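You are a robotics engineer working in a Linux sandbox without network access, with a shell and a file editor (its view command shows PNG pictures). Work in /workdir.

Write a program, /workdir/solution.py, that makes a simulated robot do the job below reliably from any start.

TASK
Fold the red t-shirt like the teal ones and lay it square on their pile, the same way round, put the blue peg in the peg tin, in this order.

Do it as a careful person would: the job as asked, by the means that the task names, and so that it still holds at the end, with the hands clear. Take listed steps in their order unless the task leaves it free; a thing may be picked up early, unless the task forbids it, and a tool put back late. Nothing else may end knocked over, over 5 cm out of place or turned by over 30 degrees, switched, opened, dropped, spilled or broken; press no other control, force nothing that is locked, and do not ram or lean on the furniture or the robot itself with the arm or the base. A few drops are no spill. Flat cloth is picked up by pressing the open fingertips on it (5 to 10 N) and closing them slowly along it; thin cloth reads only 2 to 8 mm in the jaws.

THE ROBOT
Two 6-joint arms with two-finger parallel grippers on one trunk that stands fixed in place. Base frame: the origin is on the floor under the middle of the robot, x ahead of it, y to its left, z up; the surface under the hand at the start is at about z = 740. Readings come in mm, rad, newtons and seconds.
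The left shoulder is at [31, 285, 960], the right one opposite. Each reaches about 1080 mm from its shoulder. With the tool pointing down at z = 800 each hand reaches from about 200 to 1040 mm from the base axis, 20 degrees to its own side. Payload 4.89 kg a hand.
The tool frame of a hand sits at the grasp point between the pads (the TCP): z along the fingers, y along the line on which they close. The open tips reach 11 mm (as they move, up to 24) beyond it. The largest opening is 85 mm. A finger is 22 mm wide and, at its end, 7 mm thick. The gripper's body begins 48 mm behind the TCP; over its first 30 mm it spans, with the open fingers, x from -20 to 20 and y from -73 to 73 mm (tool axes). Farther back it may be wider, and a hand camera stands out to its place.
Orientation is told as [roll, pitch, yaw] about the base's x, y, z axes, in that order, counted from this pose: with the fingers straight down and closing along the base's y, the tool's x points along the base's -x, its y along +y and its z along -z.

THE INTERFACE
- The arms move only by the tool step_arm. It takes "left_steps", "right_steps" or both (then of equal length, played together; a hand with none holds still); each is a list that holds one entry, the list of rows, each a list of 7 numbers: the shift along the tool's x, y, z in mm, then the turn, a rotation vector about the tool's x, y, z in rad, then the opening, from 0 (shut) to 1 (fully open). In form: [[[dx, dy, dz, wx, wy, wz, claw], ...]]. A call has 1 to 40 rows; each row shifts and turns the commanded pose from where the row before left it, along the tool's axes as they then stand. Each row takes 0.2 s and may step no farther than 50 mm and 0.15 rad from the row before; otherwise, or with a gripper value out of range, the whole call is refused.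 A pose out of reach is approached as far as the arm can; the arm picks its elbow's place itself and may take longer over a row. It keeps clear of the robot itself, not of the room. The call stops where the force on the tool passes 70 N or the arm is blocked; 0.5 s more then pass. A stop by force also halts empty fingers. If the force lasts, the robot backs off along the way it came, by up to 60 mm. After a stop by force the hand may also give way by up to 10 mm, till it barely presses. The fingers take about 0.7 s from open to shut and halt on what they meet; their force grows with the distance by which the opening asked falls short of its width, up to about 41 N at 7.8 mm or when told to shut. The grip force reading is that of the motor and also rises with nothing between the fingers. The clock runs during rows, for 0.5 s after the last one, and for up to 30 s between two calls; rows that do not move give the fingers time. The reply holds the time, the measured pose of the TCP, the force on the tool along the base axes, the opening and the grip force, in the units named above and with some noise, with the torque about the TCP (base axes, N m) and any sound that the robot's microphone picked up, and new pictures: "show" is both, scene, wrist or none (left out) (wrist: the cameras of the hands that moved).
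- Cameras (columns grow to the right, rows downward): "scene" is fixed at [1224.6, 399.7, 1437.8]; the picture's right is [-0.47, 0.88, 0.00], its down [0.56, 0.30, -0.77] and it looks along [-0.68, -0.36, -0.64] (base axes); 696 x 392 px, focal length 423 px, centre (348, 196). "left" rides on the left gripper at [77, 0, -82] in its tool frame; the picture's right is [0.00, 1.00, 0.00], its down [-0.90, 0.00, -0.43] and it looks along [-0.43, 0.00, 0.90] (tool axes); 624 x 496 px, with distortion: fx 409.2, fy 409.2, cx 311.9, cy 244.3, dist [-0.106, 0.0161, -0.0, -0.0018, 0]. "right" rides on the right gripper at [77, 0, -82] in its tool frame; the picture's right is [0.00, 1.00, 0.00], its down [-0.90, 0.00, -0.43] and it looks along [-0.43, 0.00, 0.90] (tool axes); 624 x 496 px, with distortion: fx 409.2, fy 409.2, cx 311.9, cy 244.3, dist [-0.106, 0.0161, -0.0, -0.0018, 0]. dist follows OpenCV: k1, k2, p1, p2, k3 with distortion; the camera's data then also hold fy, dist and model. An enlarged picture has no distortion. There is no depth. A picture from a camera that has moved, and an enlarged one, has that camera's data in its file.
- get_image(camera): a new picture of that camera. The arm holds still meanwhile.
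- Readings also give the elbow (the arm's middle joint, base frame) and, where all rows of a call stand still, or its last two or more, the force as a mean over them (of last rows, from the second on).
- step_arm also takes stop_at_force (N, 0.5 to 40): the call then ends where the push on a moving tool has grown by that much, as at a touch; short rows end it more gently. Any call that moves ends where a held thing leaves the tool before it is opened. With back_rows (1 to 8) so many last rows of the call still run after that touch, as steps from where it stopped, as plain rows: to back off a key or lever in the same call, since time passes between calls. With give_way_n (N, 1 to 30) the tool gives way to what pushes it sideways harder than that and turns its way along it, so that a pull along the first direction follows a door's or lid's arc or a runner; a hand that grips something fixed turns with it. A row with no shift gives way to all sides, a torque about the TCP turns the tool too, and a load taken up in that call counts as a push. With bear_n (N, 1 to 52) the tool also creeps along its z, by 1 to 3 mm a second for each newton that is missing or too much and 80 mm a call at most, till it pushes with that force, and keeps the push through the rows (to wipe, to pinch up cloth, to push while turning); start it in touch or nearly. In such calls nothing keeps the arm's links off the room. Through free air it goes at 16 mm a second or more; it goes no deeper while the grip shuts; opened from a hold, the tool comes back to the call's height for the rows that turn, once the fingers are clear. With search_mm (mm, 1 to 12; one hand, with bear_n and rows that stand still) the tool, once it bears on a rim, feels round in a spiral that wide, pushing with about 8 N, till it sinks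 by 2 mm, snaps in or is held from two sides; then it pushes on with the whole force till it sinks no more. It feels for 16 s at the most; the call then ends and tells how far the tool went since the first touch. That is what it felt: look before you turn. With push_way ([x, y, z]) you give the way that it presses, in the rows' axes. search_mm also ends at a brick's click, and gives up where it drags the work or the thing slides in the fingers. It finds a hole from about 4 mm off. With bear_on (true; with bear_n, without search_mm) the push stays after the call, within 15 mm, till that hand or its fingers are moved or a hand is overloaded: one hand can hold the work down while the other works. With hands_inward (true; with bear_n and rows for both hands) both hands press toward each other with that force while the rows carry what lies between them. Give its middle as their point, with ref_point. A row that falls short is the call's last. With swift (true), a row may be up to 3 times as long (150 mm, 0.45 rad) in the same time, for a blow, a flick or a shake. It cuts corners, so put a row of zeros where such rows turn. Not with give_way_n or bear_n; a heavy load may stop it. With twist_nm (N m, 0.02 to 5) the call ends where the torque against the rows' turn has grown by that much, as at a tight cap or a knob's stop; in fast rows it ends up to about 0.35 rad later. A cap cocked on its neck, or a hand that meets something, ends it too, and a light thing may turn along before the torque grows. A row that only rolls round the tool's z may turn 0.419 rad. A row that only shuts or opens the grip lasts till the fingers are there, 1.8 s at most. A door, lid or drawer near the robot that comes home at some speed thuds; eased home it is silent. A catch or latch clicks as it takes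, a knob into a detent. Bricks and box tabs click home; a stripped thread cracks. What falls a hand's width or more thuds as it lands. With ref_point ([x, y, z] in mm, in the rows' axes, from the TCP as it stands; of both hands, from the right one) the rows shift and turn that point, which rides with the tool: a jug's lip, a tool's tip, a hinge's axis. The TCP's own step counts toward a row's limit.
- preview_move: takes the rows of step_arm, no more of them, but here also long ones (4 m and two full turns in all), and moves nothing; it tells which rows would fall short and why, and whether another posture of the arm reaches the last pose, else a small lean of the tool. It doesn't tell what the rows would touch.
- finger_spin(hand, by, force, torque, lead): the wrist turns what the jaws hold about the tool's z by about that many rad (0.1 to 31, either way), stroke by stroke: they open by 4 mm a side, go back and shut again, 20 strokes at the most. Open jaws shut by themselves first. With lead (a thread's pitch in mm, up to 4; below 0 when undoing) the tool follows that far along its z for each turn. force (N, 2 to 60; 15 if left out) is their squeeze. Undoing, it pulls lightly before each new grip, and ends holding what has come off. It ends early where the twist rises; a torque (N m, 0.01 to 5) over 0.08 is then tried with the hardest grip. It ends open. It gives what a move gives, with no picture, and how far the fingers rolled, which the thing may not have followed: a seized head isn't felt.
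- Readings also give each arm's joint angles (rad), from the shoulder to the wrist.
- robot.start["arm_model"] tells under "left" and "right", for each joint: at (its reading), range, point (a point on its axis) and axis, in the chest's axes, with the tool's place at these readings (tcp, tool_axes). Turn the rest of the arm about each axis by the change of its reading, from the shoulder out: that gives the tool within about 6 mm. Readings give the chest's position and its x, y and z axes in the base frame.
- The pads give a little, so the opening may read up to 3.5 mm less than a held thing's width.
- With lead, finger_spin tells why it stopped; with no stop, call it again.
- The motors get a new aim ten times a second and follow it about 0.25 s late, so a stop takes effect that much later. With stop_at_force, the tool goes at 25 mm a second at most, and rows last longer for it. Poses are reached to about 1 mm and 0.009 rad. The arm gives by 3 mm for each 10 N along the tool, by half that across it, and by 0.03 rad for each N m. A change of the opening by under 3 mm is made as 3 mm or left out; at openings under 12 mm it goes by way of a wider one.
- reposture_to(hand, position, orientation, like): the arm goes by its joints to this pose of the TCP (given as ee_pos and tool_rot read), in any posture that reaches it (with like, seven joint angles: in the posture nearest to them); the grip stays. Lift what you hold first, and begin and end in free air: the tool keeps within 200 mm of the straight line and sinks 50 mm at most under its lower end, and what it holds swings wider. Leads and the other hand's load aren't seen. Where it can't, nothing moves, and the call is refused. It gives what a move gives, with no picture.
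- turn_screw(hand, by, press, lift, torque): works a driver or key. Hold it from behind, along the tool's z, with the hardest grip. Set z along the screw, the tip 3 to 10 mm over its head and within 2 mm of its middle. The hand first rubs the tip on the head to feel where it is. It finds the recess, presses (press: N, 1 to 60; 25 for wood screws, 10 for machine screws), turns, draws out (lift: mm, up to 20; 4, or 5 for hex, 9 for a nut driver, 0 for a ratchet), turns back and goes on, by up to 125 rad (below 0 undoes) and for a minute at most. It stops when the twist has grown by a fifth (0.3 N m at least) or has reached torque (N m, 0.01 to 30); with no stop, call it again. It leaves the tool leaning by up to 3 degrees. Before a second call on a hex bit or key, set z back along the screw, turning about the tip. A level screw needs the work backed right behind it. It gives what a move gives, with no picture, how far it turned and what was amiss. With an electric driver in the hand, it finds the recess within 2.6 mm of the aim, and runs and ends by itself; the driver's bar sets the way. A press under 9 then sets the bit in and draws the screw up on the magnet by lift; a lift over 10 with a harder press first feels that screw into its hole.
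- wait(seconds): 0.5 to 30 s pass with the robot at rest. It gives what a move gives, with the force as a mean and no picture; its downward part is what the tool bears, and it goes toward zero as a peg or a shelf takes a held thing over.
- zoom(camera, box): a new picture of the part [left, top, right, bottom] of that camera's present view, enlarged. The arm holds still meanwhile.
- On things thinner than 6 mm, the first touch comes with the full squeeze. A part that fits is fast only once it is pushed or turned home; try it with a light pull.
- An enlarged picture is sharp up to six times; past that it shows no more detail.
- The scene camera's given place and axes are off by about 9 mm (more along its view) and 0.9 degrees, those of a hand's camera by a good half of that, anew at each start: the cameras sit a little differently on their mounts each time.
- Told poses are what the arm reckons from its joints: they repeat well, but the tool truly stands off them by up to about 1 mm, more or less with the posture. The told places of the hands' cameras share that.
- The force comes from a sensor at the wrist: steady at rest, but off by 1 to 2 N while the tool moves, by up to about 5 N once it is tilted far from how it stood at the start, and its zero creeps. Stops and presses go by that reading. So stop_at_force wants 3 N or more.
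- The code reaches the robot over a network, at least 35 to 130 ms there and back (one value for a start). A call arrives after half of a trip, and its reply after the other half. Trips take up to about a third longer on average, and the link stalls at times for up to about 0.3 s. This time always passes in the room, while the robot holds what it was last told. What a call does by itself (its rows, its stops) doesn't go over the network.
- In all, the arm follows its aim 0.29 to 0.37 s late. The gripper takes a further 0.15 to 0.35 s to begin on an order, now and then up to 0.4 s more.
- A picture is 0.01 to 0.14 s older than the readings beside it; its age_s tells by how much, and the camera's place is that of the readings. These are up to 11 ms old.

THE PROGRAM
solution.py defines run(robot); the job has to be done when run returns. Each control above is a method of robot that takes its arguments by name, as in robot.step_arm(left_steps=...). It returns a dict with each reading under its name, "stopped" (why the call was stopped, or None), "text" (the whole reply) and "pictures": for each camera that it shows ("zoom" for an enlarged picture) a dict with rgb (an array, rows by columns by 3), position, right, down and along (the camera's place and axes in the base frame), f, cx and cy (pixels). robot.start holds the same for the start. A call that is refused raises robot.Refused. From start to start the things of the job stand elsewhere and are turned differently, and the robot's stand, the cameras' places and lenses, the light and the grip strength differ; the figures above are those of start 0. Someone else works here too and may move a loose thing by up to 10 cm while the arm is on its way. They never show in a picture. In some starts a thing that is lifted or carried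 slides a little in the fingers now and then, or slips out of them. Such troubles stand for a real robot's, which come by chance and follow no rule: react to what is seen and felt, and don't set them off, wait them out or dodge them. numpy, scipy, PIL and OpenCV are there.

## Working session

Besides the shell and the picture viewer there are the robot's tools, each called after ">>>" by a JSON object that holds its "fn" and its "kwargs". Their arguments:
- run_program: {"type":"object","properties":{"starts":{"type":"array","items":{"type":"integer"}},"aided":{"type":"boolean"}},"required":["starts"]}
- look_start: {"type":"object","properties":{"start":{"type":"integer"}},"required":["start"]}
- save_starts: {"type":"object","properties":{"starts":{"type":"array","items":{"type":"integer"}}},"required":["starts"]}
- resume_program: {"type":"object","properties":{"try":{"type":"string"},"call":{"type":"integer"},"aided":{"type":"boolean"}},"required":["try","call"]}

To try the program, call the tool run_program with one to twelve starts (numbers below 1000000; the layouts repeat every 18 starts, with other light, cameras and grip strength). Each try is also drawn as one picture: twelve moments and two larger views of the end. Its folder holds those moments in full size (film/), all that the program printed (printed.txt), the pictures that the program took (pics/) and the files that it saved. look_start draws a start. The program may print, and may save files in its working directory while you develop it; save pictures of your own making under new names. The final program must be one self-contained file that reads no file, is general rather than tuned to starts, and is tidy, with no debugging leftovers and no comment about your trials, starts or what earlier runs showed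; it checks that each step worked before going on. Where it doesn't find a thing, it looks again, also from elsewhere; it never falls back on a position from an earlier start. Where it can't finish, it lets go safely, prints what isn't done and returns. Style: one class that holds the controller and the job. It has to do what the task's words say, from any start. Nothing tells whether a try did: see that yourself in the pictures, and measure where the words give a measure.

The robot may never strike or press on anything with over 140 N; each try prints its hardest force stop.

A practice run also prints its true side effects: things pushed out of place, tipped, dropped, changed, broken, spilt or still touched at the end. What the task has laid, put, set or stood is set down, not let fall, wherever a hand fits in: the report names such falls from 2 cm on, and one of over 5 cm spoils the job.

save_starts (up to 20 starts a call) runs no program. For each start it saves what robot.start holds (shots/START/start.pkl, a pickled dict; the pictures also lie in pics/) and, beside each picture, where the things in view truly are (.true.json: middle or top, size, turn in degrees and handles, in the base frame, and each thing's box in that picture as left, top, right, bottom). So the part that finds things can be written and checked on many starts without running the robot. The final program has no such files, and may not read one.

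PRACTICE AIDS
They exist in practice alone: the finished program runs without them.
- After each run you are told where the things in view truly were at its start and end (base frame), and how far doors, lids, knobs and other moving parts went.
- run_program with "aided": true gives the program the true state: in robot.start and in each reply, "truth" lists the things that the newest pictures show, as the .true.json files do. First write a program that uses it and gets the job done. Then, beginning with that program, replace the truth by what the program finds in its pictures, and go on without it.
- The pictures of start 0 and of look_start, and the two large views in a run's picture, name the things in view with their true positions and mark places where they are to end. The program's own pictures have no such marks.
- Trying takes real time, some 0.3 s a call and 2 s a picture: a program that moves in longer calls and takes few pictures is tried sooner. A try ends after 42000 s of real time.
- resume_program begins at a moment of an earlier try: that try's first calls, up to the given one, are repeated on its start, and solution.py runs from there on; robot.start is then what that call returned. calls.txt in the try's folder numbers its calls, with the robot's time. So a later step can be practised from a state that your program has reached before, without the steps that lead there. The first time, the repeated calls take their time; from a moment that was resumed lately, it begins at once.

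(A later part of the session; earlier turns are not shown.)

```bash
cd /workdir; cat dev/final.sh; wc -l src/*.py solution.py; cat src/a_head.py
```

```text
cd /workdir; cat src/a_head.py src/b_vision.py src/c_cloth.py src/d_peg.py src/e_job.py > dev/lib.py; cat dev/lib.py src/f_run.py > solution.py
   300 src/a_head.py
   285 src/b_vision.py
   407 src/c_cloth.py
    75 src/d_peg.py
    60 src/e_job.py
     4 src/f_run.py
  1131 solution.py
  2262 total
"""Fold the red t-shirt onto the teal pile, then put the blue peg in its tin."""
import contextlib
import itertools

import cv2
import numpy as np
from scipy.optimize import least_squares, minimize_scalar
from scipy.spatial import cKDTree
from scipy.spatial.transform import Rotation

LEFT, RIGHT = "left", "right"
SIDE = {LEFT: 1, RIGHT: -1}
DOWN = np.diag([-1.0, 1.0, -1.0])  # tool axes with the fingers straight down
OPEN = 85.0                        # widest opening, mm
ARM = 800.0                        # shoulder to first wrist joint, nearly straight, mm
NEAR = 297.0                       # nearest that the wrist comes to the shoulder, mm
ROLL = 2.85                        # usable roll of the wrist to either side, rad
PINCH = 44.0                       # opening from which cloth is pinched up, mm
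SWIFT = 140.0                      # row length in free air, mm
LINE = 85.0                        # how far from the neck the sleeves' line is laid, mm


class Folder:
    """Controls both arms and does the job.

    A hand's aim is [x, y, z, yaw, tilt x, tilt y, gap]: the place of its fingertips, with z
    counted from the table top, its turn about the vertical, its lean and its opening.
    A frame is (origin, angle) on the table; its u runs along the angle, its v to the left.
    A step that doesn't work raises RuntimeError.
    """

    def __init__(self, robot):
        self.robot = robot
        self.reading = robot.start
        self.table = 740.0
        self.edges = {}
        self.seen = {}
        self.pile = None
        self.pile_size = None
        self.pile_top = 50.0
        self.place = None          # where the shirt is to lie flat
        self.frame = None          # where it does, once it is flat
        self.cuffs = {}
        self.face_up = False
        self.hung_out = False
        self.corrections = 0
        self.sent, self.aim, self.mount, self.lens, self.base = {}, {}, {}, {}, {}
        for hand in SIDE:
            self.base[hand] = (np.array(robot.start["arm_model"][hand]["point"][0])
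                               + robot.start["chest position"])
            self.sync(hand)
            picture = robot.start["pictures"][hand]
            place, axes = self.sent[hand]
            view = np.column_stack([picture[k] for k in ("right", "down", "along")])
            self.mount[hand] = (axes.T @ (picture["position"] - place), axes.T @ view)
            self.lens[hand] = (np.array([[picture["f"], 0, picture["cx"]],
                                         [0, picture["fy"], picture["cy"]], [0, 0, 1]]),
                               np.array(picture["dist"], float))

    # ---------------------------------------------------------------- geometry

    @staticmethod
    def turn(vector):
        return cv2.Rodrigues(np.array(vector, float))[0]

    @staticmethod
    def along(angle):
        return np.array([np.cos(angle), np.sin(angle)])

    @staticmethod
    def angle(vector):
        return float(np.arctan2(vector[1], vector[0]))

    @staticmethod
    def wrap(angle, period=2 * np.pi):
        return (angle + period / 2) % period - period / 2

    @staticmethod
    def unit(vector):
        return vector / max(np.linalg.norm(vector), 1e-9)

    def world(self, frame, points):
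        basis = np.array([self.along(frame[1]), self.along(frame[1] + np.pi / 2)])
        return frame[0] + np.asarray(points, float) @ basis

    def local(self, frame, points):
        basis = np.array([self.along(frame[1]), self.along(frame[1] + np.pi / 2)])
        return (np.asarray(points, float) - frame[0]) @ basis.T

    def box(self, outline):
        """Frame (u along the long side), length and width of the rectangle round an outline."""
        centre, size, degrees = cv2.minAreaRect(outline.astype(np.float32))
        angle = np.radians(degrees) + (np.pi / 2 if size[1] > size[0] else 0)
        return (np.array(centre), self.wrap(angle, np.pi)), max(size), min(size)

    @staticmethod
    def area(outline):
        return cv2.contourArea(outline.astype(np.float32))

    @staticmethod
    def depth(outline, point):
        """How far a point lies inside an outline; negative outside."""
        return cv2.pointPolygonTest(outline.astype(np.float32), tuple(map(float, point)), True)

    @staticmethod
    def square(centre, half):
        return centre + half * np.array([[1, 1], [1, -1], [-1, -1], [-1, 1]])

    # -------------------------------------------------------------- kinematics

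    @staticmethod
    def tip(gap):
        """How far the fingertips reach beyond the TCP at this opening."""
        return np.sqrt(57.15 ** 2 - (gap / 2 - 5) ** 2) - 32.93

    def heading(self, hand, point):
        """Direction of the arm's plane when its wrist is over this point."""
        out = point[:2] - self.base[hand][:2]
        return self.angle(out) + SIDE[hand] * np.arcsin(134 / max(np.linalg.norm(out), 134))

    def distance(self, hand, points):
        return np.linalg.norm(points - self.base[hand][:2], axis=-1)

    def stretch(self, hand, place, axes):
        """Distance from the shoulder to the first wrist joint in this tool pose."""
        wrist = place - 242 * axes[:, 2]
        normal = np.append(self.along(self.heading(hand, wrist) + np.pi / 2), 0)
        reach = wrist - 100 * self.unit(np.cross(axes[:, 2], normal)) - self.base[hand]
        return np.linalg.norm(reach - normal * (reach @ normal))

    def plain_pose(self, aim, lean=(0, 0)):
        axes = self.turn([*lean, 0]) @ self.turn([*aim[4:6], 0]) @ self.turn([0, 0, aim[3]]) @ DOWN
        corner = 11 * abs(axes[2, 0]) + (aim[6] / 2 + 7) * abs(axes[2, 1])
        return aim[:3] + [0, 0, self.table + corner] - self.tip(aim[6]) * axes[:, 2], axes

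    def excess(self, hand, place, axes):
        """How far a tool pose lies beyond reach; negative where it is too near the shoulder."""
        inside = NEAR - np.linalg.norm(place - 242 * axes[:, 2] - self.base[hand])
        return max(self.stretch(hand, place, axes) - ARM, 0) - max(inside, 0)

    def least_lean(self, hand, aim, axis, most):
        """Smallest lean about a level axis that brings the aim within reach."""
        way = np.sign(self.excess(hand, *self.plain_pose(aim)))
        if not way:
            return axis * 0.0

        def cost(lean):
            return abs(self.excess(hand, *self.plain_pose(aim, way * axis * lean))) + 20 * lean

        return way * axis * minimize_scalar(cost, bounds=(0, most), method="bounded", options={"xatol": 0.003}).x

    def tool_pose(self, hand, aim):
        """TCP and tool axes for an aim, leaning where the reach needs it."""
        axis = self.along(self.angle(aim[:2] - self.base[hand][:2]) - np.pi / 2)
        return self.plain_pose(aim, self.least_lean(hand, aim, axis, min(0.85 + aim[2] / 400, 1.4)))

    def clearance(self, ways):
        """How near the middle joint of either wrist comes to the other wrist at the end of these ways."""
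        poses = {hand: self.tool_pose(hand, self.merged(self.aim[hand], way)) for hand, way in ways.items()}
        wrists = {hand: (place - 242 * axes[:, 2])[:2] for hand, (place, axes) in poses.items()}
        return min(np.linalg.norm(wrists[hand] - 100 * self.along(self.heading(hand, wrists[hand])) - wrists[other])
                   for hand, other in itertools.permutations(SIDE))

    def measured(self, hand):
        axes = Rotation.from_euler("xyz", self.reading[hand + "_tool_rot"]).as_matrix() @ DOWN
        return np.array(self.reading[hand + "_ee_pos"], float), axes

    def gap(self, hand):
        return self.reading[hand + "_gripper_width"]

    def push(self, hand):
        return self.reading[hand + "_force"][2]

    def sync(self, hand, gap=None, axes=None):
        """Take the measured pose as the commanded one."""
        place, measured_axes = self.measured(hand)
        axes = measured_axes if axes is None else axes
        gap = min(self.gap(hand), OPEN) if gap is None else gap
        self.sent[hand] = place, axes
        swing = np.cross([0, 0, -1], axes[:, 2])
        tilt = self.unit(swing) * np.arccos(np.clip(-axes[2, 2], -1, 1))
        heading = self.heading(hand, place - 242 * axes[:, 2])
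        yaw = heading + self.wrap(self.angle(-(self.turn(-tilt) @ axes)[:, 0]) - heading)
        aim = np.array([0, 0, 0, yaw, tilt[0], tilt[1], gap])
        aim[:3] = place - self.plain_pose(aim)[0]
        self.aim[hand] = aim

    # ------------------------------------------------------------------ motion

    def merged(self, aim, way):
        aim = aim.copy()
        for key, index in (("at", slice(0, 2)), ("z", 2), ("yaw", 3), ("tilt", slice(4, 6)), ("gap", 6)):
            if key in way:
                aim[index] = way[key]
        return aim

    def leg(self, starts, ends, poses, step, swing):
        """The fewest even rows that lead each hand from one aim to the next."""
        count = 1
        while True:
            rows, worst = {}, 0.0
            for hand in ends:
                rows[hand] = []
                place, axes = poses[hand]
                for i in range(1, count + 1):
                    aim = starts[hand] + (ends[hand] - starts[hand]) * i / count
                    aim[6] = ends[hand][6]
                    new_place, new_axes = self.tool_pose(hand, aim)
                    shift = axes.T @ (new_place - place)
                    spin = cv2.Rodrigues(axes.T @ new_axes)[0].ravel()
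                    worst = max(worst, np.linalg.norm(shift) / step, np.linalg.norm(spin) / swing)
                    rows[hand].append(([*shift, *spin, aim[6] / OPEN], aim, (new_place, new_axes)))
                    place, axes = new_place, new_axes
            if worst <= 1:
                return rows
            if count > 120:
                raise RuntimeError("no smooth way to the pose")
            count = max(count + 1, int(count * min(worst, 3)))

    def move(self, ways, step=45.0, **options):
        """Lead the hands through their ways: dicts of at, z, yaw, tilt, gap and step.

        Returns True where a stop that was asked for ended the move.
        """
        swift = step > 49
        if swift:
            options["swift"] = True
        aims = {hand: self.aim[hand] for hand in ways}
        poses = {hand: self.sent[hand] for hand in ways}
        rows = {hand: [] for hand in ways}
        for legs in itertools.zip_longest(*ways.values(), fillvalue={}):
            ends = {hand: self.merged(aims[hand], way) for hand, way in zip(ways, legs)}
            size = min(way.get("step", step) for way in legs)
            for hand, part in self.leg(aims, ends, poses, size, 0.42 if swift else 0.14).items():
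                rows[hand] += part
                poses[hand] = part[-1][2]
            aims = ends
        for first in range(0, len(rows[next(iter(ways))]), 40):
            parts = {hand: rows[hand][first:first + 40] for hand in ways}
            if self.play(parts, options):
                return True
        return False

    def play(self, parts, options):
        steps = {hand + "_steps": [[[float(x) for x in row[0]] for row in part]] for hand, part in parts.items()}
        try:
            self.reading = self.robot.step_arm(**steps, **options)
        except self.robot.Refused as refusal:
            raise RuntimeError(f"a move was refused: {refusal}") from None
        stop = self.reading["stopped"]
        touched = bool(stop) and "as much as was asked" in stop
        short = False
        for hand, part in parts.items():
            place = self.measured(hand)[0]
            _, aim, pose = min(part, key=lambda row: np.linalg.norm(row[2][0] - place)) if stop else part[-1]
            if stop or np.linalg.norm(pose[0] - place) > 20:
                short = True
                self.sync(hand, aim[6], pose[1] if touched else None)
            else:
                self.aim[hand], self.sent[hand] = aim, pose
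        if short and not touched:
            raise RuntimeError(stop or "an arm fell short of its aim")
        return touched

    def stance(self, hand, spot, closing, prefer=None):
        """Yaw and tilt for working at a spot with the fingers closing along an angle.

        Both fingertips stay level; far out, the closing line turns across the arm for that.
        """
        heading = self.heading(hand, spot)
        prefer = self.aim[hand][3] if prefer is None else prefer
        across = self.angle(spot - self.base[hand][:2]) - np.pi / 2
        for share in np.linspace(1, 0, 9):
            line = across + share * self.wrap(closing - across, np.pi)
            yaws = heading + self.wrap(line - np.pi / 2 - heading, np.pi) + np.array([-np.pi, 0, np.pi])
            yaw = min(yaws[abs(yaws - heading) < ROLL], key=lambda option: abs(option - prefer))
            tilt = self.least_lean(hand, np.array([*spot, 0, yaw, 0, 0, 0]), self.along(line), 0.55)
            if np.linalg.norm(tilt) < 0.54:
                break
        return dict(at=spot, yaw=yaw, tilt=tilt)

    def rise(self, hand, height):
        """The way, if one is needed, that takes the hand straight up to a height."""
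        return [dict(z=height)] if self.aim[hand][2] < height - 5 else []

    def touch(self, hand, lowest):
        """Lower the hand till it touches; returns the height of the fingertips."""
        self.move({hand: [dict(z=lowest)]}, step=4, stop_at_force=3.5)
        return self.aim[hand][2]

    def let_go(self):
        """Set down whatever the hands hold, then open and raise them."""
        holding = [hand for hand in SIDE if self.aim[hand][6] < 1 and self.gap(hand) > 0.25]
        with contextlib.suppress(RuntimeError):
            if holding:
                self.move({hand: [dict(z=min(self.aim[hand][2], self.pile_top + 50))] for hand in holding})
                self.move({hand: [dict(z=3)] for hand in holding}, 5, stop_at_force=4)
        for hand in SIDE:
            with contextlib.suppress(RuntimeError):
                self.move({hand: [dict(gap=max(self.aim[hand][6], 34))] + self.rise(hand, 150)})
```

```bash
cd /workdir; cat src/b_vision.py
```

```text
    # ------------------------------------------------------------------ vision

    def camera(self, hand, pose):
        offset, view = self.mount[hand]
        return pose[0] + pose[1] @ offset, pose[1] @ view

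    def to_plane(self, hand, pose, pixels, height):
        """Where the rays through these pixels meet the level plane at a height over the table."""
        place, view = self.camera(hand, pose)
        rays = cv2.undistortPoints(np.float64(pixels).reshape(-1, 1, 2), *self.lens[hand]).reshape(-1, 2)
        rays = np.column_stack([rays, np.ones(len(rays))]) @ view.T
        return place[:2] + rays[:, :2] * ((self.table + height - place[2]) / np.minimum(rays[:, 2:], -0.05))

    def to_pixels(self, hand, pose, points, height):
        place, view = self.camera(hand, pose)
        points = (np.column_stack([points, np.full(len(points), self.table + height)]) - place) @ view
        return cv2.projectPoints(points, np.zeros(3), np.zeros(3), *self.lens[hand])[0].reshape(-1, 2)

    @staticmethod
    def in_view(pixels, margin):
        """Which pixels lie in the part of a hand's picture that its open fingers leave free."""
        col, row = pixels.T
        inside = (abs(col - 312) < 312 - margin) & (row > margin) & (row < 496 - margin)
        return inside & ((row < 292 - margin) | (abs(col - 312) < 110 - margin))

    def snap(self, hand):
        """A picture of a hand's camera as masks; colours are taken relative to the wood in it."""
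        rgb = self.robot.get_image(camera=hand)["pictures"][hand]["rgb"]
        tone = np.log(cv2.GaussianBlur(rgb.astype(np.float32), (0, 0), 1) + 4)
        rg, gb = tone[..., 0] - tone[..., 1], tone[..., 1] - tone[..., 2]
        wood = (rg > 0.08) & (rg < 0.4) & (gb > 0.23) & (gb < 0.55)
        if wood.sum() > 500:
            rg, gb = rg - np.median(rg[wood]), gb - np.median(gb[wood])
        else:
            rg, gb = rg - 0.22, gb - 0.35
        return dict(hand=hand, pose=self.measured(hand),
                    red=(rg > 0.26) & (gb < 0),
                    teal=(rg < -0.5) & (gb > -0.6),
                    blue=(gb < -0.55) & (rg < 0.1),
                    pale=(rg + gb < -0.15) & (rg > -0.4) & (rg < 0.1) & (gb > -0.55),
                    wood=rg + gb > -0.19)

    def blobs(self, shot, colour, height):
        """Outlines on the table of a colour's patches, each with whether it is wholly in view."""
        mask = cv2.morphologyEx(shot[colour].astype(np.uint8), cv2.MORPH_OPEN, np.ones((3, 3), np.uint8))
        if colour == "pale":
            mask = cv2.morphologyEx(mask, cv2.MORPH_OPEN, cv2.getStructuringElement(cv2.MORPH_ELLIPSE, (11, 11)))
        else:
            mask = cv2.morphologyEx(mask, cv2.MORPH_CLOSE, np.ones((5, 5), np.uint8))
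        found = []
        for contour in cv2.findContours(mask, cv2.RETR_EXTERNAL, cv2.CHAIN_APPROX_NONE)[0]:
            if len(contour) > 30:
                pixels = contour.reshape(-1, 2)
                outline = self.to_plane(shot["hand"], shot["pose"], pixels, height)
                if self.on_table(outline.mean(0), -10):
                    found.append((outline, bool(self.in_view(pixels, 2).all())))
        return sorted(found, key=lambda blob: -self.area(blob[0]))

    def on_table(self, points, margin):
        return self.table_margin(points) > margin

    def table_margin(self, points):
        """How far points lie within the table's near and side edges and the arms' range."""
        x, y = points[..., 0], points[..., 1]
        return np.minimum.reduce([x - self.edges.get("near", 200), 1150 - x,
                                  self.edges.get(LEFT, 900) - y, y - self.edges.get(RIGHT, -1100)])

    def view_aim(self, hand, spot, height, yaw, back=0.0):
        """The aim from which the camera sees a spot, from above it or drawn back toward the shoulder."""
        out = self.angle(spot - self.base[hand][:2])
        tilt = 0.22 * self.along(yaw + np.pi / 2) + np.arctan2(back, height) * self.along(out - np.pi / 2)
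        aim = np.array([0, 0, 0, yaw, *tilt, OPEN])
        place = self.camera(hand, self.plain_pose(aim))[0]
        aim[:3] = np.append(spot - back * self.along(out), self.table + height) - place
        return aim

    @staticmethod
    def way_to(aim):
        return dict(at=aim[:2], z=aim[2], yaw=aim[3], tilt=aim[4:6], gap=aim[6])

    def reachable_view(self, hand, spot, height, yaw):
        for back in range(0, 600, 30):
            aim = self.view_aim(hand, spot, height, yaw, back)
            if self.stretch(hand, *self.plain_pose(aim)) <= ARM:
                break
        return aim, back

    def best_view(self, hand, region, lowest, level):
        """An aim from which a region is wholly in view, as near and as upright as may be."""
        spot = (region.min(0) + region.max(0)) / 2
        heading = self.heading(hand, spot)
        region = cv2.convexHull(region.astype(np.float32)).reshape(-1, 2)
        best = None
        for yaw in heading + np.linspace(-2.7, 2.7, 13):
            for height in range(lowest, 600, 70):
                aim, back = self.reachable_view(hand, spot, height, yaw)
                seen = self.in_view(self.to_pixels(hand, self.plain_pose(aim), region, level), 18)
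                cost = height / 3 + back + 25 * abs(yaw - self.aim[hand][3]) + 1000 * (1 - seen.mean())
                if best is None or cost < best[0]:
                    best = cost, aim
                if seen.all():
                    break
        return best[1]

    def look(self, hand, region, lowest, level=0.0):
        """Take a picture of a region of the table, with the other hand out of the way."""
        aim = self.best_view(hand, region, lowest, level)
        self.make_way(hand, np.vstack([region, aim[:2]]))
        self.move({hand: self.rise(hand, 120) + [self.way_to(aim)]}, SWIFT)
        return self.snap(hand)

    def make_way(self, hand, points):
        """Take the other hand well to its own side of the points at which a hand is to work."""
        other = RIGHT if hand == LEFT else LEFT
        side = SIDE[other]
        limit = (side * np.array(points)[:, 1]).max()
        if side * self.aim[other][1] < limit + 270:
            rest = np.array([480.0, side * max(limit + 350, 300)])
            self.move({other: self.rise(other, 120) + [dict(at=rest, z=250, yaw=-side * np.pi / 2, tilt=(0, 0))]}, SWIFT)

    def pick_out(self, shot, thing):
        """The outline of a thing in a picture and whether it is whole, or None."""
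        colour, level, least, most = {"shirt": ("red", 4, 3000, 250000),
                                      "pile": ("teal", self.pile_top - 12, 8000, 90000),
                                      "peg": ("blue", 20, 400, 2600),
                                      "tin": ("pale", 32, 4000, 12500)}[thing]
        for outline, whole in self.blobs(shot, colour, level):
            if not least < self.area(outline) < most:
                continue
            if thing in ("peg", "tin"):
                frame, length, width = self.box(outline)
                if self.pile is not None and (abs(self.local(self.pile, frame[0])) < self.pile_size / 2).all():
                    continue
                if not (45 < length < 95 and width < 45 if thing == "peg" else whole and length < 135 and width > 55):
                    continue
            return outline, whole
        return None

    def find(self, hand, thing, region, lowest):
        """The outline of a thing: looked for where it is expected, round there, then everywhere."""
        level = self.pile_top if thing == "pile" else 0
        centre = (region.min(0) + region.max(0)) / 2
        places = [region, self.square(centre, 200)]
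        places += [self.square(np.array([x, SIDE[hand] * y]), 190) for y in (50, 350, 620) for x in (500, 800)]
        for place in places:
            for _ in range(3):
                found = self.pick_out(self.look(hand, place, lowest, level), thing)
                if found is None:
                    break
                outline, whole = found
                if whole:
                    return outline
                place = outline.mean(0) + 1.25 * (outline - outline.mean(0))
        raise RuntimeError(f"the {thing} isn't to be seen")

    def see_shirt(self, region, level=4.0):
        """The shirt's outline at a height, pieced together from as many pictures as it takes."""
        corner = np.array([0, -1300])
        red, blue, seen = np.zeros((3, 2400, 1500), np.uint8)
        border = np.array([[4, 4], [620, 4], [620, 288], [418, 288], [418, 492], [206, 492], [206, 288], [4, 288], [4, 4]])
        border = np.vstack([np.linspace(a, b, 12) for a, b in zip(border, border[1:])])
        region = region + 22 * np.sign(region - region.mean(0))
        elsewhere = [np.array([x, y]) for y in (350, 50, 620, -300, -650) for x in (500, 800)]
        for _ in range(14):
            hand = LEFT if region[:, 1].mean() > (-200 if level < 20 else 100) else RIGHT
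            shot = self.look(hand, region, 380, level)
            cv2.fillPoly(seen, [np.int32(self.to_plane(hand, shot["pose"], border, level).round() - corner)], 1)
            for colour, chart in (("red", red), ("blue", blue)):
                for outline, _ in self.blobs(shot, colour, level):
                    cv2.fillPoly(chart, [np.int32(outline.round() - corner)], 1)
            contours = cv2.findContours(red, cv2.RETR_EXTERNAL, cv2.CHAIN_APPROX_NONE)[0]
            cells = max(contours, key=cv2.contourArea).reshape(-1, 2) if contours else None
            if cells is None or self.area(cells) < 3000:
                if not elsewhere:
                    break
                region = self.square(elsewhere.pop(0), 190)
                continue
            unsure = cells[cv2.erode(seen, np.ones((7, 7), np.uint8))[cells[:, 1], cells[:, 0]] == 0]
            if not len(unsure):
                self.face_up = np.count_nonzero(blue & cv2.fillPoly(red, [cells], 1)) > 400  # the print is on the front
                self.seen["shirt"] = (cells + corner).astype(float)
                return self.seen["shirt"]
            region = np.vstack([self.square(point, 70) for point in unsure[::10] + corner])
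        raise RuntimeError("the shirt isn't to be seen")

    # ------------------------------------------------------------------ survey

    def rim(self, shot):
        """Pixels on the border of the table top."""
        mask = cv2.morphologyEx((shot["wood"] | shot["red"]).astype(np.uint8), cv2.MORPH_OPEN, np.ones((5, 5), np.uint8))
        contours = cv2.findContours(mask, cv2.RETR_EXTERNAL, cv2.CHAIN_APPROX_NONE)[0]
        if not contours:
            return np.zeros((0, 2))
        pixels = max(contours, key=cv2.contourArea).reshape(-1, 2)
        return pixels[self.in_view(pixels, 4)][::3]

    def find_edges(self, shot):
        """The table's near edge and its edge on this hand's side, as far as a picture shows them."""
        hand, pixels = shot["hand"], self.rim(shot)
        if len(pixels) < 20:
            return
        points = self.to_plane(hand, shot["pose"], pixels, 0)
        for name, values, sign in (("near", points[:, 0], -1), (hand, points[:, 1], SIDE[hand])):
            support = (abs(values[:, None] - values) < 6).sum(1)
            outermost = sign * values > (sign * values).max() - 25
            if name not in self.edges and support[outermost].max() > 25:
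                self.edges[name] = float(np.median(values[outermost & (support > 25)]))

    def calibrate(self, hand, shots):
        """Fit the camera's true seat on the hand, so that the table's edges agree in all pictures."""
        offset, view = self.mount[hand]
        lines = np.array([self.edges["near"], self.edges[hand]])
        samples = []
        for shot in shots:
            pixels = self.rim(shot)
            if len(pixels) and self.on_table(self.camera(hand, shot["pose"])[0][:2], 15):
                miss = abs(self.to_plane(hand, shot["pose"], pixels, 0) - lines)
                for edge in (0, 1):
                    keep = (miss[:, edge] < 35) & (miss[:, 1 - edge] > 50)
                    if keep.sum() > 10:
                        samples.append((shot["pose"], pixels[keep], edge))

        def errors(x):
            self.mount[hand] = offset + x[:3], self.turn(x[3:6]) @ view
            parts = [x[:3] / 4, x[3:6] / 0.007, x[6:] / [50, 50, 0.01]]
            for pose, pixels, edge in samples:
                miss = self.local((lines + x[6:8], x[8]), self.to_plane(hand, pose, pixels, 0))[:, edge]
                parts.append(miss / (1 + miss ** 2) ** 0.25 * 5 / np.sqrt(len(miss)))
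            return np.concatenate(parts)

        fit = least_squares(errors, np.zeros(9), x_scale=[1, 1, 1, .002, .002, .002, 1, 1, .002]).x
        errors(fit)
        self.edges["near"], self.edges[hand] = lines + fit[6:8]

    def survey(self):
        """Find the table, set the cameras right on its edges and note where the things lie."""
        shots = {hand: [] for hand in SIDE}

        def take(views):
            self.move({hand: [self.way_to(self.reachable_view(hand, *view)[0])] for hand, view in views.items()}, SWIFT)
            for hand in views:
                shots[hand].append(self.snap(hand))

        for x, y in ((800, 330), (470, 400), (400, 700), (330, 150)):
            views = {hand: (np.array([x, side * y - 60.0]), 600, 0.0) for hand, side in SIDE.items()
                     if x > 450 or hand not in self.edges or ("near" not in self.edges and hand == LEFT)}
            if views:
                take(views)
            for hand in views if x < 700 else ():
                self.find_edges(shots[hand][-1])
        if len(self.edges) < 3:
            raise RuntimeError("the table's edges aren't to be seen")
        for inset, height, yaw in ((45, 480, 1.6), (200, 330, 0.0), (120, 400, -1.6)):
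            spots = {hand: np.array([max(self.edges["near"] + inset, 420), self.edges[hand] - side * inset])
                     for hand, side in SIDE.items()}
            take({hand: (spot, height, self.heading(hand, spot) + SIDE[hand] * yaw) for hand, spot in spots.items()})
        spot = np.array([max(self.edges["near"] + 120, 430), self.edges[LEFT] - 150])
        self.move({LEFT: [dict(at=spot, z=150, yaw=0, tilt=(0, 0), gap=PINCH), dict(z=15, step=60)]}, SWIFT)
        rise = self.touch(LEFT, -20)
        self.table += rise
        for hand in SIDE:
            self.aim[hand][2] -= rise
        self.move({LEFT: [dict(z=120)]}, SWIFT)
        for hand in SIDE:
            self.calibrate(hand, shots[hand])
        for thing in ("shirt", "pile", "peg", "tin"):
            found = [blob for hand in SIDE for shot in shots[hand] if (blob := self.pick_out(shot, thing))]
            self.seen[thing] = (max(found, key=lambda blob: (blob[1], self.area(blob[0])))[0] if found
                                else self.square(np.array([650.0, 0.0]), 200))

    def find_pile(self):
        """Measure the pile; its frame's u points to the collars."""
        outline = self.find(RIGHT, "pile", self.seen["pile"], 380)
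        (centre, angle), length, width = self.box(outline)
        u, v = self.local((centre, angle), outline).T
        reach = [np.median(abs(u[(sign * u > length / 4) & (abs(v) < width / 8)])) for sign in (1, -1)]
        self.pile = centre, angle if reach[0] < reach[1] else self.wrap(angle + np.pi)
        self.pile_size = np.array([length, width])
        self.seen["pile"] = outline

    def feel_pile(self):
        """Touch the pile lightly for its height."""
        self.move({RIGHT: [dict(at=self.pile[0], z=150, tilt=(0, 0), gap=PINCH), dict(z=self.pile_top + 30, step=60)]}, SWIFT)
        self.pile_top = self.touch(RIGHT, 5)
```

```bash
cd /workdir; cat src/c_cloth.py
```

```text
    # ------------------------------------------------------- handling of cloth

    def pinch(self, grips, level=0.0):
        """Pinch up cloth, farther in where the fingers come up empty.

        A grip is a stance, the spot at which the fingers meet, and how far they rise while closing.
        """
        if level < 5 and min(self.off_pile(grip[0]["at"]) for grip in grips.values()) < 30:
            raise RuntimeError("the cloth lies too near the pile")
        middle = self.seen["shirt"].mean(0)
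        for attempt in range(2):
            self.close_on(grips, level - attempt)
            shifts = {hand: 11 * self.unit(middle - grips[hand][1]) for hand in grips if self.gap(hand) < 0.8}
            grips = {hand: (dict(grips[hand][0], at=grips[hand][0]["at"] + shift), grips[hand][1] + shift, grips[hand][2])
                     for hand, shift in shifts.items()}
            if not grips:
                return
        raise RuntimeError("the fingers get no cloth")

    def close_on(self, grips, level):
        self.move({hand: [dict(z=max(self.aim[hand][2], 130)), dict(grip[0], z=level + 130, gap=PINCH),
                          dict(z=level + 30, step=70)] for hand, grip in grips.items()}, SWIFT)
        idle = {hand: self.push(hand) for hand in grips}
        self.move({hand: [dict(z=level + 0.5)] for hand in grips}, 12)
        ways = {}
        for hand, (stance, spot, rise) in grips.items():
            ease = np.clip((self.push(hand) - idle[hand] - 6) * 0.25, -1.5, 10)
            ways[hand] = [dict(at=stance["at"] + (spot - stance["at"]) * share, gap=gap,
                               z=level + ease + rise * (1 - gap / PINCH))
                          for share, gap in ((0.1, 30), (0.35, 15), (0.7, 0), (1, 0))]
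            if np.allclose(spot, stance["at"]):
                ways[hand] = ways[hand][-1:]
        self.move(ways)

    def check_grip(self, hands):
        for hand in hands:
            if self.gap(hand) < 0.25:
                raise RuntimeError(f"the {hand} hand holds no cloth")

    def edge_grip(self, hand, spot, outward, prefer=None, thickness=0.0):
        """A grip in which one finger stays on a spot while the other comes in along the table from outward."""
        stance = self.stance(hand, spot, outward, prefer)
        line = self.along(stance["yaw"] + np.pi / 2)
        line *= np.sign(line @ self.along(outward))
        stance["at"] = spot + line * PINCH / 2
        stance["tilt"] = stance["tilt"] + thickness / PINCH * self.along(self.angle(line) + np.pi / 2)
        return stance, spot, thickness

    def release(self, hands, gap=PINCH, wipe=(0, 0)):
        """Open the fingers, wipe the pinched fold flat and lift off."""
        ways = {}
        for hand in hands:
            at, z = self.aim[hand][:2], self.aim[hand][2]
            ways[hand] = [dict(gap=gap), dict(at=at + wipe, z=z + 2, step=15), dict(z=z + 40, step=25), dict(z=z + 85)]
        self.move(ways)

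    def pair(self):
        """Frame midway between the hands, with the left one on its left, and their distance."""
        left, right = self.aim[LEFT][:2], self.aim[RIGHT][:2]
        return ((left + right) / 2, self.angle(left - right) - np.pi / 2), np.linalg.norm(left - right)

    def carry(self, frame, path, span=None, **options):
        """Lead both hands side by side through points (u, height, row length, lean toward +u) of a frame.

        They lean apart where their wrists would meet.
        """
        (_, angle), apart = self.pair()
        turn = self.wrap(frame[1] - angle)
        ways = []
        for point in path:
            u, z, step, lean = point + (45, 0)[len(point) - 2:]
            for splay in np.linspace(0, 0.24, 9):
                way = {hand: dict(at=self.world(frame, (u, side * (span or apart) / 2)), z=z, step=step,
                                  yaw=self.aim[hand][3] + turn, tilt=self.world((0, frame[1]), (-side * splay, lean)))
                       for hand, side in SIDE.items()}
                if self.clearance(way) > 98:
                    break
            ways.append(way)
        self.move({hand: [way[hand] for way in ways] for hand in SIDE}, **options)
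        self.check_grip(SIDE)

    def corner(self, outline, frame, direction, among=None):
        """The point of an outline that lies farthest in a direction of a frame, in that frame."""
        points = self.local(frame, outline)
        points = points if among is None else points[among(*points.T)]
        if not len(points):
            raise RuntimeError("the shirt doesn't lie as expected")
        return points[(points @ direction).argmax()]

    def profile(self, outline, frame, stations):
        """How far the outline reaches to the left and to the right at each u."""
        u, v = self.local(frame, outline).T
        return np.array([[(side * v[abs(u - station) < 8]).max(initial=0) for station in stations] for side in (1, -1)])

    def oblong(self, frame, start, end, half):
        return self.world(frame, [[start, half], [start, -half], [end, -half], [end, half]])

    # --------------------------------------------------------- spreading it out

    @staticmethod
    def pattern():
        """Rough outline of the flat shirt; u runs from the neck to the hem."""
        half = np.array([[0, 55], [40, 160], [120, 255], [200, 200], [170, 160],
                         [235, 160], [300, 160], [365, 160], [435, 160]])
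        return np.vstack([half, half[::-1] * [1, -1]])

    def off_pile(self, points):
        """How far points lie from the pile."""
        return np.linalg.norm(np.maximum(abs(self.local(self.pile, points)) - self.pile_size / 2, 0), axis=-1)

    def strain(self, hand, points):
        """How far points lie outside the ring in which a hand works upright."""
        distance = self.distance(hand, points)
        return np.maximum(distance - 915, 0) + 5 * np.maximum(distance - 1010, 0) + 3 * np.maximum(340 - distance, 0)

    def plan_place(self):
        """The frame in which the flat shirt lies on the table, clear of the pile and within reach."""
        pattern = self.pattern()
        clearance = np.interp(pattern[:, 0], [200, 365], [32, 100])
        margin = np.where(pattern[:, 0] > 50, 0, 25)

        def cost(frame):
            points = self.world(frame, pattern)
            over = (np.maximum(margin - self.table_margin(points), 0).max()
                    + np.maximum(clearance - self.off_pile(points), 0).max())
            reach = sum(self.strain(hand, self.world(frame, [[20, side * 65], [415, side * 140], [425, side * 62]])).max()
                        for hand, side in SIDE.items())
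            return 8 * over + 0.6 * reach + 200 * abs(frame[1]) + 0.2 * frame[0][0]

        near, left = self.edges["near"], self.edges[LEFT]
        return min(((np.array([near + x, left - y]), angle) for x in range(25, 120, 10) for y in range(215, 310, 5)
                    for angle in np.linspace(-0.3, 0.15, 10)), key=cost)

    def tip_of(self, outline, corner, radius):
        """The middle of the cloth round a corner of the outline."""
        grid = np.mgrid[-radius:radius + 1:4, -radius:radius + 1:4].reshape(2, -1).T
        grid = corner + grid[np.linalg.norm(grid, axis=1) <= radius]
        outline = outline[::3]
        return np.mean([point for point in grid if self.depth(outline, point) > 0] or [corner], axis=0)

    def tips(self, outline):
        """The two points of an outline that lie farthest apart.

        Where hanging the shirt out by them has shown no hem, a corner that hung down replaces one.
        """
        outline = outline[self.on_table(outline, 5)]
        hull = cv2.convexHull(outline.astype(np.float32)).reshape(-1, 2).astype(float)
        pairs = itertools.combinations(hull, 2)
        if self.hung_out:
            u = self.local(self.place, hull)[:, 0]
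            ends = [self.world(self.place, self.corner(outline, self.place, (-0.5, side))) for side in (1, -1)]
            pairs = itertools.product(ends, hull[u > (u.min() + u.max()) / 2])
        return max(pairs, key=lambda pair: np.linalg.norm(pair[0] - pair[1]))

    def swing(self, choices):
        """Draw one tip round the other, to where both hands reach it.

        A choice is a tip, its pivot, the direction in which it is to lie from that, and a surcharge.
        """
        def cost(option):
            (_, pivot, direction, surcharge), miss, length = option
            spot = pivot + length * self.along(direction + miss)
            return (6 * max(75 - self.off_pile(spot), 0) + 6 * max(50 - self.table_margin(spot), 0)
                    + self.strain(RIGHT, spot) + self.strain(LEFT, spot) + 80 * abs(miss) - length + surcharge)

        options = itertools.product(choices, np.linspace(-0.75, 0.55, 14), range(290, 366, 15))
        (tip, pivot, direction, _), miss, length = min(options, key=cost)
        start, radius = self.angle(tip - pivot), np.linalg.norm(tip - pivot)
        sweep = self.wrap(direction + miss - start + 2) - 2
        goal = pivot + length * self.along(start + sweep)
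        stance = self.stance(LEFT, tip, start + np.pi / 2, direction + miss - sweep)
        self.make_way(LEFT, [tip, goal])
        self.pinch({LEFT: (stance, tip, 0)})
        heading = self.heading(LEFT, goal)
        twist = np.clip(stance["yaw"] + sweep, heading - ROLL, heading + ROLL) - stance["yaw"]
        ways = [dict(at=pivot + (radius + (length - radius) * share) * self.along(start + sweep * share), z=height,
                     yaw=stance["yaw"] + twist * share, tilt=(0, 0)) for share, height in ((0.33, 85), (0.66, 85), (1, 35))]
        self.move({LEFT: [dict(z=65)] + ways + [dict(z=5, step=30)]})
        self.check_grip([LEFT])
        self.release([LEFT], 60)
        return np.vstack([self.seen["shirt"], self.square(goal, 20)])

    def hang_out(self, left, right):
        """Lift the shirt by two tips, draw it taut and lay it down toward the robot."""
        across = self.angle(left - right)
        self.pinch({LEFT: (self.stance(LEFT, left, across + np.pi / 2, across - np.pi), left, 0),
                    RIGHT: (self.stance(RIGHT, right, across + np.pi / 2, across), right, 0)})
        self.carry(self.pair()[0], [(0, 170)])
        self.carry(self.place, [(330, 420)], min(self.pair()[1] + 60, 440))
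        self.carry(self.place, [(330, 420, 6)], 504, stop_at_force=3)
        self.carry(self.place, [(LINE + 400, 400), (LINE + 370, 330), (LINE + 20, 38), (LINE, 11, 30)], self.pair()[1] - 6)
        self.release(SIDE, 52)
        self.hung_out = True
        return self.world(self.place, [[LINE - 30, 255], [LINE - 30, -255], [LINE + 290, 170], [LINE + 290, -190]])

    def fit_hem(self, outline):
        """Frame in the middle of the hem, with u outward, or None where the outline shows no hem."""
        tree = cKDTree(outline)

        def misses(x):
            sides = [(u, side * x[3]) for side in (1, -1) for u in np.linspace(-160, -35, 8)]
            hem = [(0, v) for v in np.linspace(30 - x[3], x[3] - 30, 14)]
            return np.append(tree.query(self.world((x[:2], x[2]), sides + hem))[0], (x[3] - 160) / 6)

        guesses = []
        for angle in np.radians(range(-180, 180, 4)):
            u, v = self.local((0, angle), outline).T
            band = v[abs(u - u.max() + 90) < 50]
            if len(band):
                origin = self.world((0, angle), (u.max() - 6, (band.min() + band.max()) / 2))
                guesses.append(np.array([*origin, angle, np.ptp(band) / 2]))
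        guess = min(guesses, key=lambda x: abs(misses(x)).mean())
        fit = least_squares(misses, guess, loss="soft_l1", f_scale=3, x_scale=[1, 1, 0.005, 1], max_nfev=25).x
        return (fit[:2], fit[2]) if abs(misses(fit)).mean() < 4.5 and 130 < fit[3] < 180 else None

    def hem_corner(self, outline, frame, side):
        return self.corner(outline, frame, (1, side), lambda u, v: u > u.max() - 110)

    def lay_by_hem(self, outline, hem):
        """Raise the shirt by the corners of its hem till the collar falls back, and draw it out flat."""
        inset = 22
        self.pinch({hand: self.edge_grip(hand, self.world(hem, self.hem_corner(outline, hem, side) - (inset, side * inset)),
                                         hem[1] + side * np.pi / 4, self.wrap(hem[1]) - side * np.pi / 2, 2)
                    for hand, side in SIDE.items()})
        self.carry(self.pair()[0], [(-20, 60)])
        self.carry(self.place, [(230, 160)])
        self.carry(self.place, [(230, 160, 5)], 304, stop_at_force=3)
        span, end = self.pair()[1] - 6, self.pattern()[:, 0].max() - inset
        self.carry(self.place, [(LINE + 20, 250), (LINE - 80, 300)], span)
        self.carry(self.place, [(LINE + 20, 260), (end - 45, 32), (end, 7, 25)], span)
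        self.release(SIDE, PINCH, 12 * self.along(self.place[1]))
        return self.world(self.place, self.pattern())

    def take_off_pile(self, outline):
        """Bring a shirt that lies in disorder on or against the pile back to the free part of the table."""
        spot = self.pile[0]
        if self.depth(outline, spot) < 20:
            spot = self.tip_of(outline, outline[np.linalg.norm(outline - spot, axis=1).argmin()], 60)
        stance = self.stance(RIGHT, spot, self.pile[1])
        self.make_way(RIGHT, self.world(self.place, [[0, 0], [300, 0]]))
        self.move({RIGHT: self.rise(RIGHT, 200) + [dict(stance, z=200, gap=PINCH), dict(z=self.pile_top + 70)]}, SWIFT)
        self.pinch({RIGHT: (stance, spot, 0)}, max(self.touch(RIGHT, 5) - 2, 5))
        path = [dict(at=self.world(self.place, (u, 0)), z=z) for u, z in ((320, 480), (320, 380), (100, 15))]
        self.move({RIGHT: [dict(z=480, tilt=(0, 0))] + path})
        self.release([RIGHT], 60)
        self.hung_out = False
        return self.oblong(self.place, 50, 450, 150)

    def spread(self, outline):
        """One step toward a shirt that lies flat on its face, with the hem away from the robot.

        Like each step of the folding, it returns the region in which the shirt is to be looked for next.
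        """
        hem = self.fit_hem(outline)
        tips = self.tips(outline) if hem is None else [self.world(hem, self.corner(outline, hem, (0, side))) for side in (1, -1)]
        right, left = sorted((self.tip_of(outline, tip, 30) for tip in tips), key=lambda point: point[1])
        self.hung_out = False
        if hem is not None and abs(self.wrap(hem[1] - self.place[1])) < 0.7:
            length = -self.local(hem, outline)[:, 0].min()
            frame = self.world(hem, (-length, 0)), self.wrap(hem[1])
            if length < 415 or np.linalg.norm(self.local(self.place, [frame[0], hem[0]]) - [[0, 0], [length, 0]], axis=1).max() > 55:
                return self.lay_by_hem(outline, hem)
            if self.face_up:
                return self.swing([(left, right, 0.0, 0)])
            self.frame = frame
            self.cuffs = {side: self.cuff(outline, side) for side in (1, -1)}
            return self.fold(outline)
        if min(self.off_pile(left), self.off_pile(right)) < 35:
            return self.take_off_pile(outline)
        if np.linalg.norm(left - right) > 290 and left[1] - right[1] > 130 and self.distance(RIGHT, right) < 1030:
            return self.hang_out(left, right)
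        near, far = sorted((left, right), key=lambda point: point[0])
        return self.swing([(far, near, -1.65, 0), (near, far, 1.65, 250)])

    # ------------------------------------------------------------------ folding

    def turn_in(self, side, spot, path):
        """Fold a side over: lead a spot through points (u, v, height) of the shirt's frame and lay it down."""
        outward, lean = self.frame[1] + side * np.pi / 2, 0.55
        points = self.world(self.frame, [spot] + [point[:2] for point in path])
        ends = np.array([points[0], points[-1] - 140 * lean * self.along(outward)])
        hand = LEFT if self.strain(LEFT, ends).max() < self.strain(RIGHT, ends).max() + 30 else RIGHT
        self.make_way(hand, points)
        self.pinch({hand: self.edge_grip(hand, points[0], outward, self.frame[1], 2)})
        self.move({hand: [dict(at=point, z=z, step=30, tilt=lean * (i + 1) / len(path) * self.along(outward - np.pi / 2))
                          for i, (point, (_, _, z)) in enumerate(zip(points[1:], path))]})
        self.check_grip([hand])
        self.release([hand], 30, -25 * self.along(outward))

    def fold_corner(self, outline, side):
        """Lay a corner of the hem onto the back, a little too far, as it opens again when the shirt is lifted."""
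        spot = self.hem_corner(outline, self.frame, side) - (18, side * 22)
        goal = np.array([spot[0] + 8, side * (self.pile_size[1] - 159)])
        self.turn_in(side, spot, [(*(spot + (goal - spot) * share - (back, 0)), z) for share, back, z in
                                  ((0.15, 8, 40), (0.6, 16, 62), (1.1, 14, 36), (1.05, 4, 16), (1, 0, 10))])

    def cuff(self, outline, side):
        """The spot at which a sleeve is gripped, in the shirt's frame."""
        tip = self.corner(outline, self.frame, (0, side), lambda u, v: u < 280)
        station = np.clip(150, tip[0], tip[0] + 40)
        return self.corner(outline, self.frame, (0, side), lambda u, v: abs(u - station) < 4) - (0, side * 26)

    def fold_sleeve(self, outline, side):
        """Lay a sleeve across the back, a little past the mirror image of where it lay flat."""
        spot, flat, width = self.cuff(outline, side), self.cuffs[side], self.pile_size[1]
        spot[1] -= side * max(58 - self.off_pile(self.world(self.frame, spot + (0, side * PINCH / 2))), 0)
        goal = np.array([flat[0] - 20, side * (width - 22 - (2 * abs(flat[1]) + 200) / 3)])
        if np.linalg.norm(spot - flat) > 80:
            goal = np.array([spot[0], side * (width - 22) - spot[1]])
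        level, radius = 11 if side > 0 else 16, abs(spot[1] - goal[1]) / 2
        self.turn_in(side, spot, [(*(spot + (goal - spot) * share), level + rise * radius) for share, rise in
                                  ((0.1, 0.35), (0.5, 0.85), (0.88, 0.35), (1, 0.1), (1, 0))])

    def centre_line(self, outline, frame):
        """The frame along the middle of a folded shirt, from its near end, and the shirt's length."""
        u = self.local(frame, outline)[:, 0]
        stations = np.arange(u.min() + 45, u.max() - 35, 15)
        left, right = self.profile(outline, frame, stations)
        slope, offset = np.polyfit(stations, (left - right) / 2, 1)
        frame = self.world(frame, (0, offset)), frame[1] + slope
        u = self.local(frame, outline)[:, 0]
        return (self.world(frame, (u.min(), 0)), frame[1]), np.ptp(u)

    def take_end(self, outline, frame, way, inset, margin, level, thickness):
        """Pinch the near (way -1) or far (way 1) end at both corners; returns the u of the grips."""
        u = np.mean([self.corner(outline, frame, (way, 0), lambda _, v: abs(v - side * 55) < 11)[0] for side in (1, -1)])
        u -= way * inset
        left, right = self.profile(outline, frame, [u])[:, 0]
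        half = np.clip((left + right) / 2 - margin, 50, 70)
        self.pinch({hand: self.edge_grip(hand, self.world(frame, (u, (left - right) / 2 + side * half)),
                                         frame[1] + (way < 0) * np.pi, frame[1] - side * np.pi / 2, thickness)
                    for hand, side in SIDE.items()}, level)
        return u

    def fold_in_half(self, outline):
        """Carry the hem over to the collar."""
        self.frame, length = self.centre_line(outline, self.frame)
        start, end = self.take_end(outline, self.frame, 1, 28, 26, 0.5, 5), 23
        self.carry(self.frame, [(start + (end - start) * share, 18 + rise * (start - end), 32)
                                for share, rise in ((0.08, 0.105), (0.5, 0.35), (0.88, 0.14), (1, 0))])
        self.release(SIDE, 34, -28 * self.along(self.frame[1]))
        return self.oblong(self.frame, 0, length / 2 + 10, 100)

    def lay_on_pile(self, outline, frame, way, level):
        """Peel the folded shirt off by its fold, at its near or far end, and draw it onto the pile from the far side."""
        inset, top = 42, self.pile_top
        tail = self.corner(outline, frame, (-way, 0))[0]
        held = self.take_end(outline, frame, way, inset, 30, level + 1, 9)
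        hang = abs(held - tail)
        clear = hang + top + 45
        self.carry(frame, [(held - way * 15, level + 50, 25), (tail + way * 50, level + hang - 20, 35), (tail + way * 30, clear, 35)])
        start, end = self.pile_size[0] / 2 + 15, (inset - hang) / 2 - 10
        self.carry(self.pile, [(start, clear, 45, -0.5), (start, clear, 45, -0.5), (start, hang + top - 12, 20, -0.5)])
        self.carry(self.pile, [(end + 25, top + 42, 22, -0.45), (end, top + 10, 12, -0.45)])
        self.release(SIDE, PINCH, -16 * self.along(self.pile[1]))
        self.frame = None
        return self.oblong(self.pile, -115, 115, 100)

    def fold(self, outline):
        """The fold that the outline calls for: hem corners, sleeves, the hem to the collar, then onto the pile."""
        u, v = self.local(self.frame, outline).T
        if abs(u.min()) < 50 and 400 < np.ptp(u) < 490:
            for turn_in, part in ((self.fold_corner, u > u.max() - 45), (self.fold_sleeve, u < 280)):
                sides = [side for side in (1, -1) if (side * v[part]).max() > 132]
                for side in sides:
                    turn_in(outline, side)
                if sides:
                    return outline if turn_in == self.fold_corner else self.oblong(self.frame, 0, u.max(), 110)
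            return self.fold_in_half(outline)
        if abs(u.min()) < 50 and 190 < np.ptp(u) < 270 and np.ptp(v) < 260:
            self.find_pile()
            return self.lay_on_pile(outline, self.centre_line(outline, self.frame)[0], 1, 0)
        self.frame = None
        return self.spread(outline)

    def tuck_in(self, frame, station, half):
        """Push both sides in to a half width at one u, with the fingertips just over the pile."""
        start, end, back = ({hand: self.world(frame, (station, side * (half + 11 + margin))) for hand, side in SIDE.items()}
                            for margin in (55, 0, 25))
        z = self.pile_top + 1.5
        self.move({hand: [dict(z=max(self.aim[hand][2], 180)),
                          dict(self.stance(hand, start[hand], frame[1], frame[1] - side * np.pi / 2), z=180, gap=20),
                          dict(z=z + 30, step=60), dict(z=z, step=15)] for hand, side in SIDE.items()}, SWIFT)
        self.move({hand: [dict(at=end[hand])] for hand in SIDE}, 8)
        self.move({hand: [dict(at=back[hand], step=12), dict(z=170)] for hand in SIDE})
        return self.seen["shirt"]

    def square_up(self, outline):
        """Measure the shirt on the pile and set right what is amiss; returns None once it lies well.

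        After three corrections only what would spoil the job is still set right.
        """
        frame, length = self.centre_line(outline, self.pile)
        stations = np.arange(25, length - 15, 10)
        reach = self.profile(outline, frame, stations)
        half, width = np.median(reach), reach.max(axis=1).sum()
        if abs([length, half + width / 2] - self.pile_size).max() > 32:
            return self.take_off_pile(outline)
        slack = 0 if self.corrections < 3 else 8
        self.corrections += 1
        ends = self.local(self.pile, self.world(frame, [[0, 0], [length, 0]]))
        if abs(ends[:, 0].mean()) > 14 + slack or abs(ends[:, 1]).max() > 17 + slack:
            return self.lay_on_pile(outline, frame, -1, self.pile_top)
        if reach.max() - half > 13 + slack or width - self.pile_size[1] > 18 + slack:
            return self.tuck_in(frame, np.clip(stations[reach.max(axis=0).argmax()], 35, length - 40), min(half, width / 2 - 6) - 5)
        return None
```

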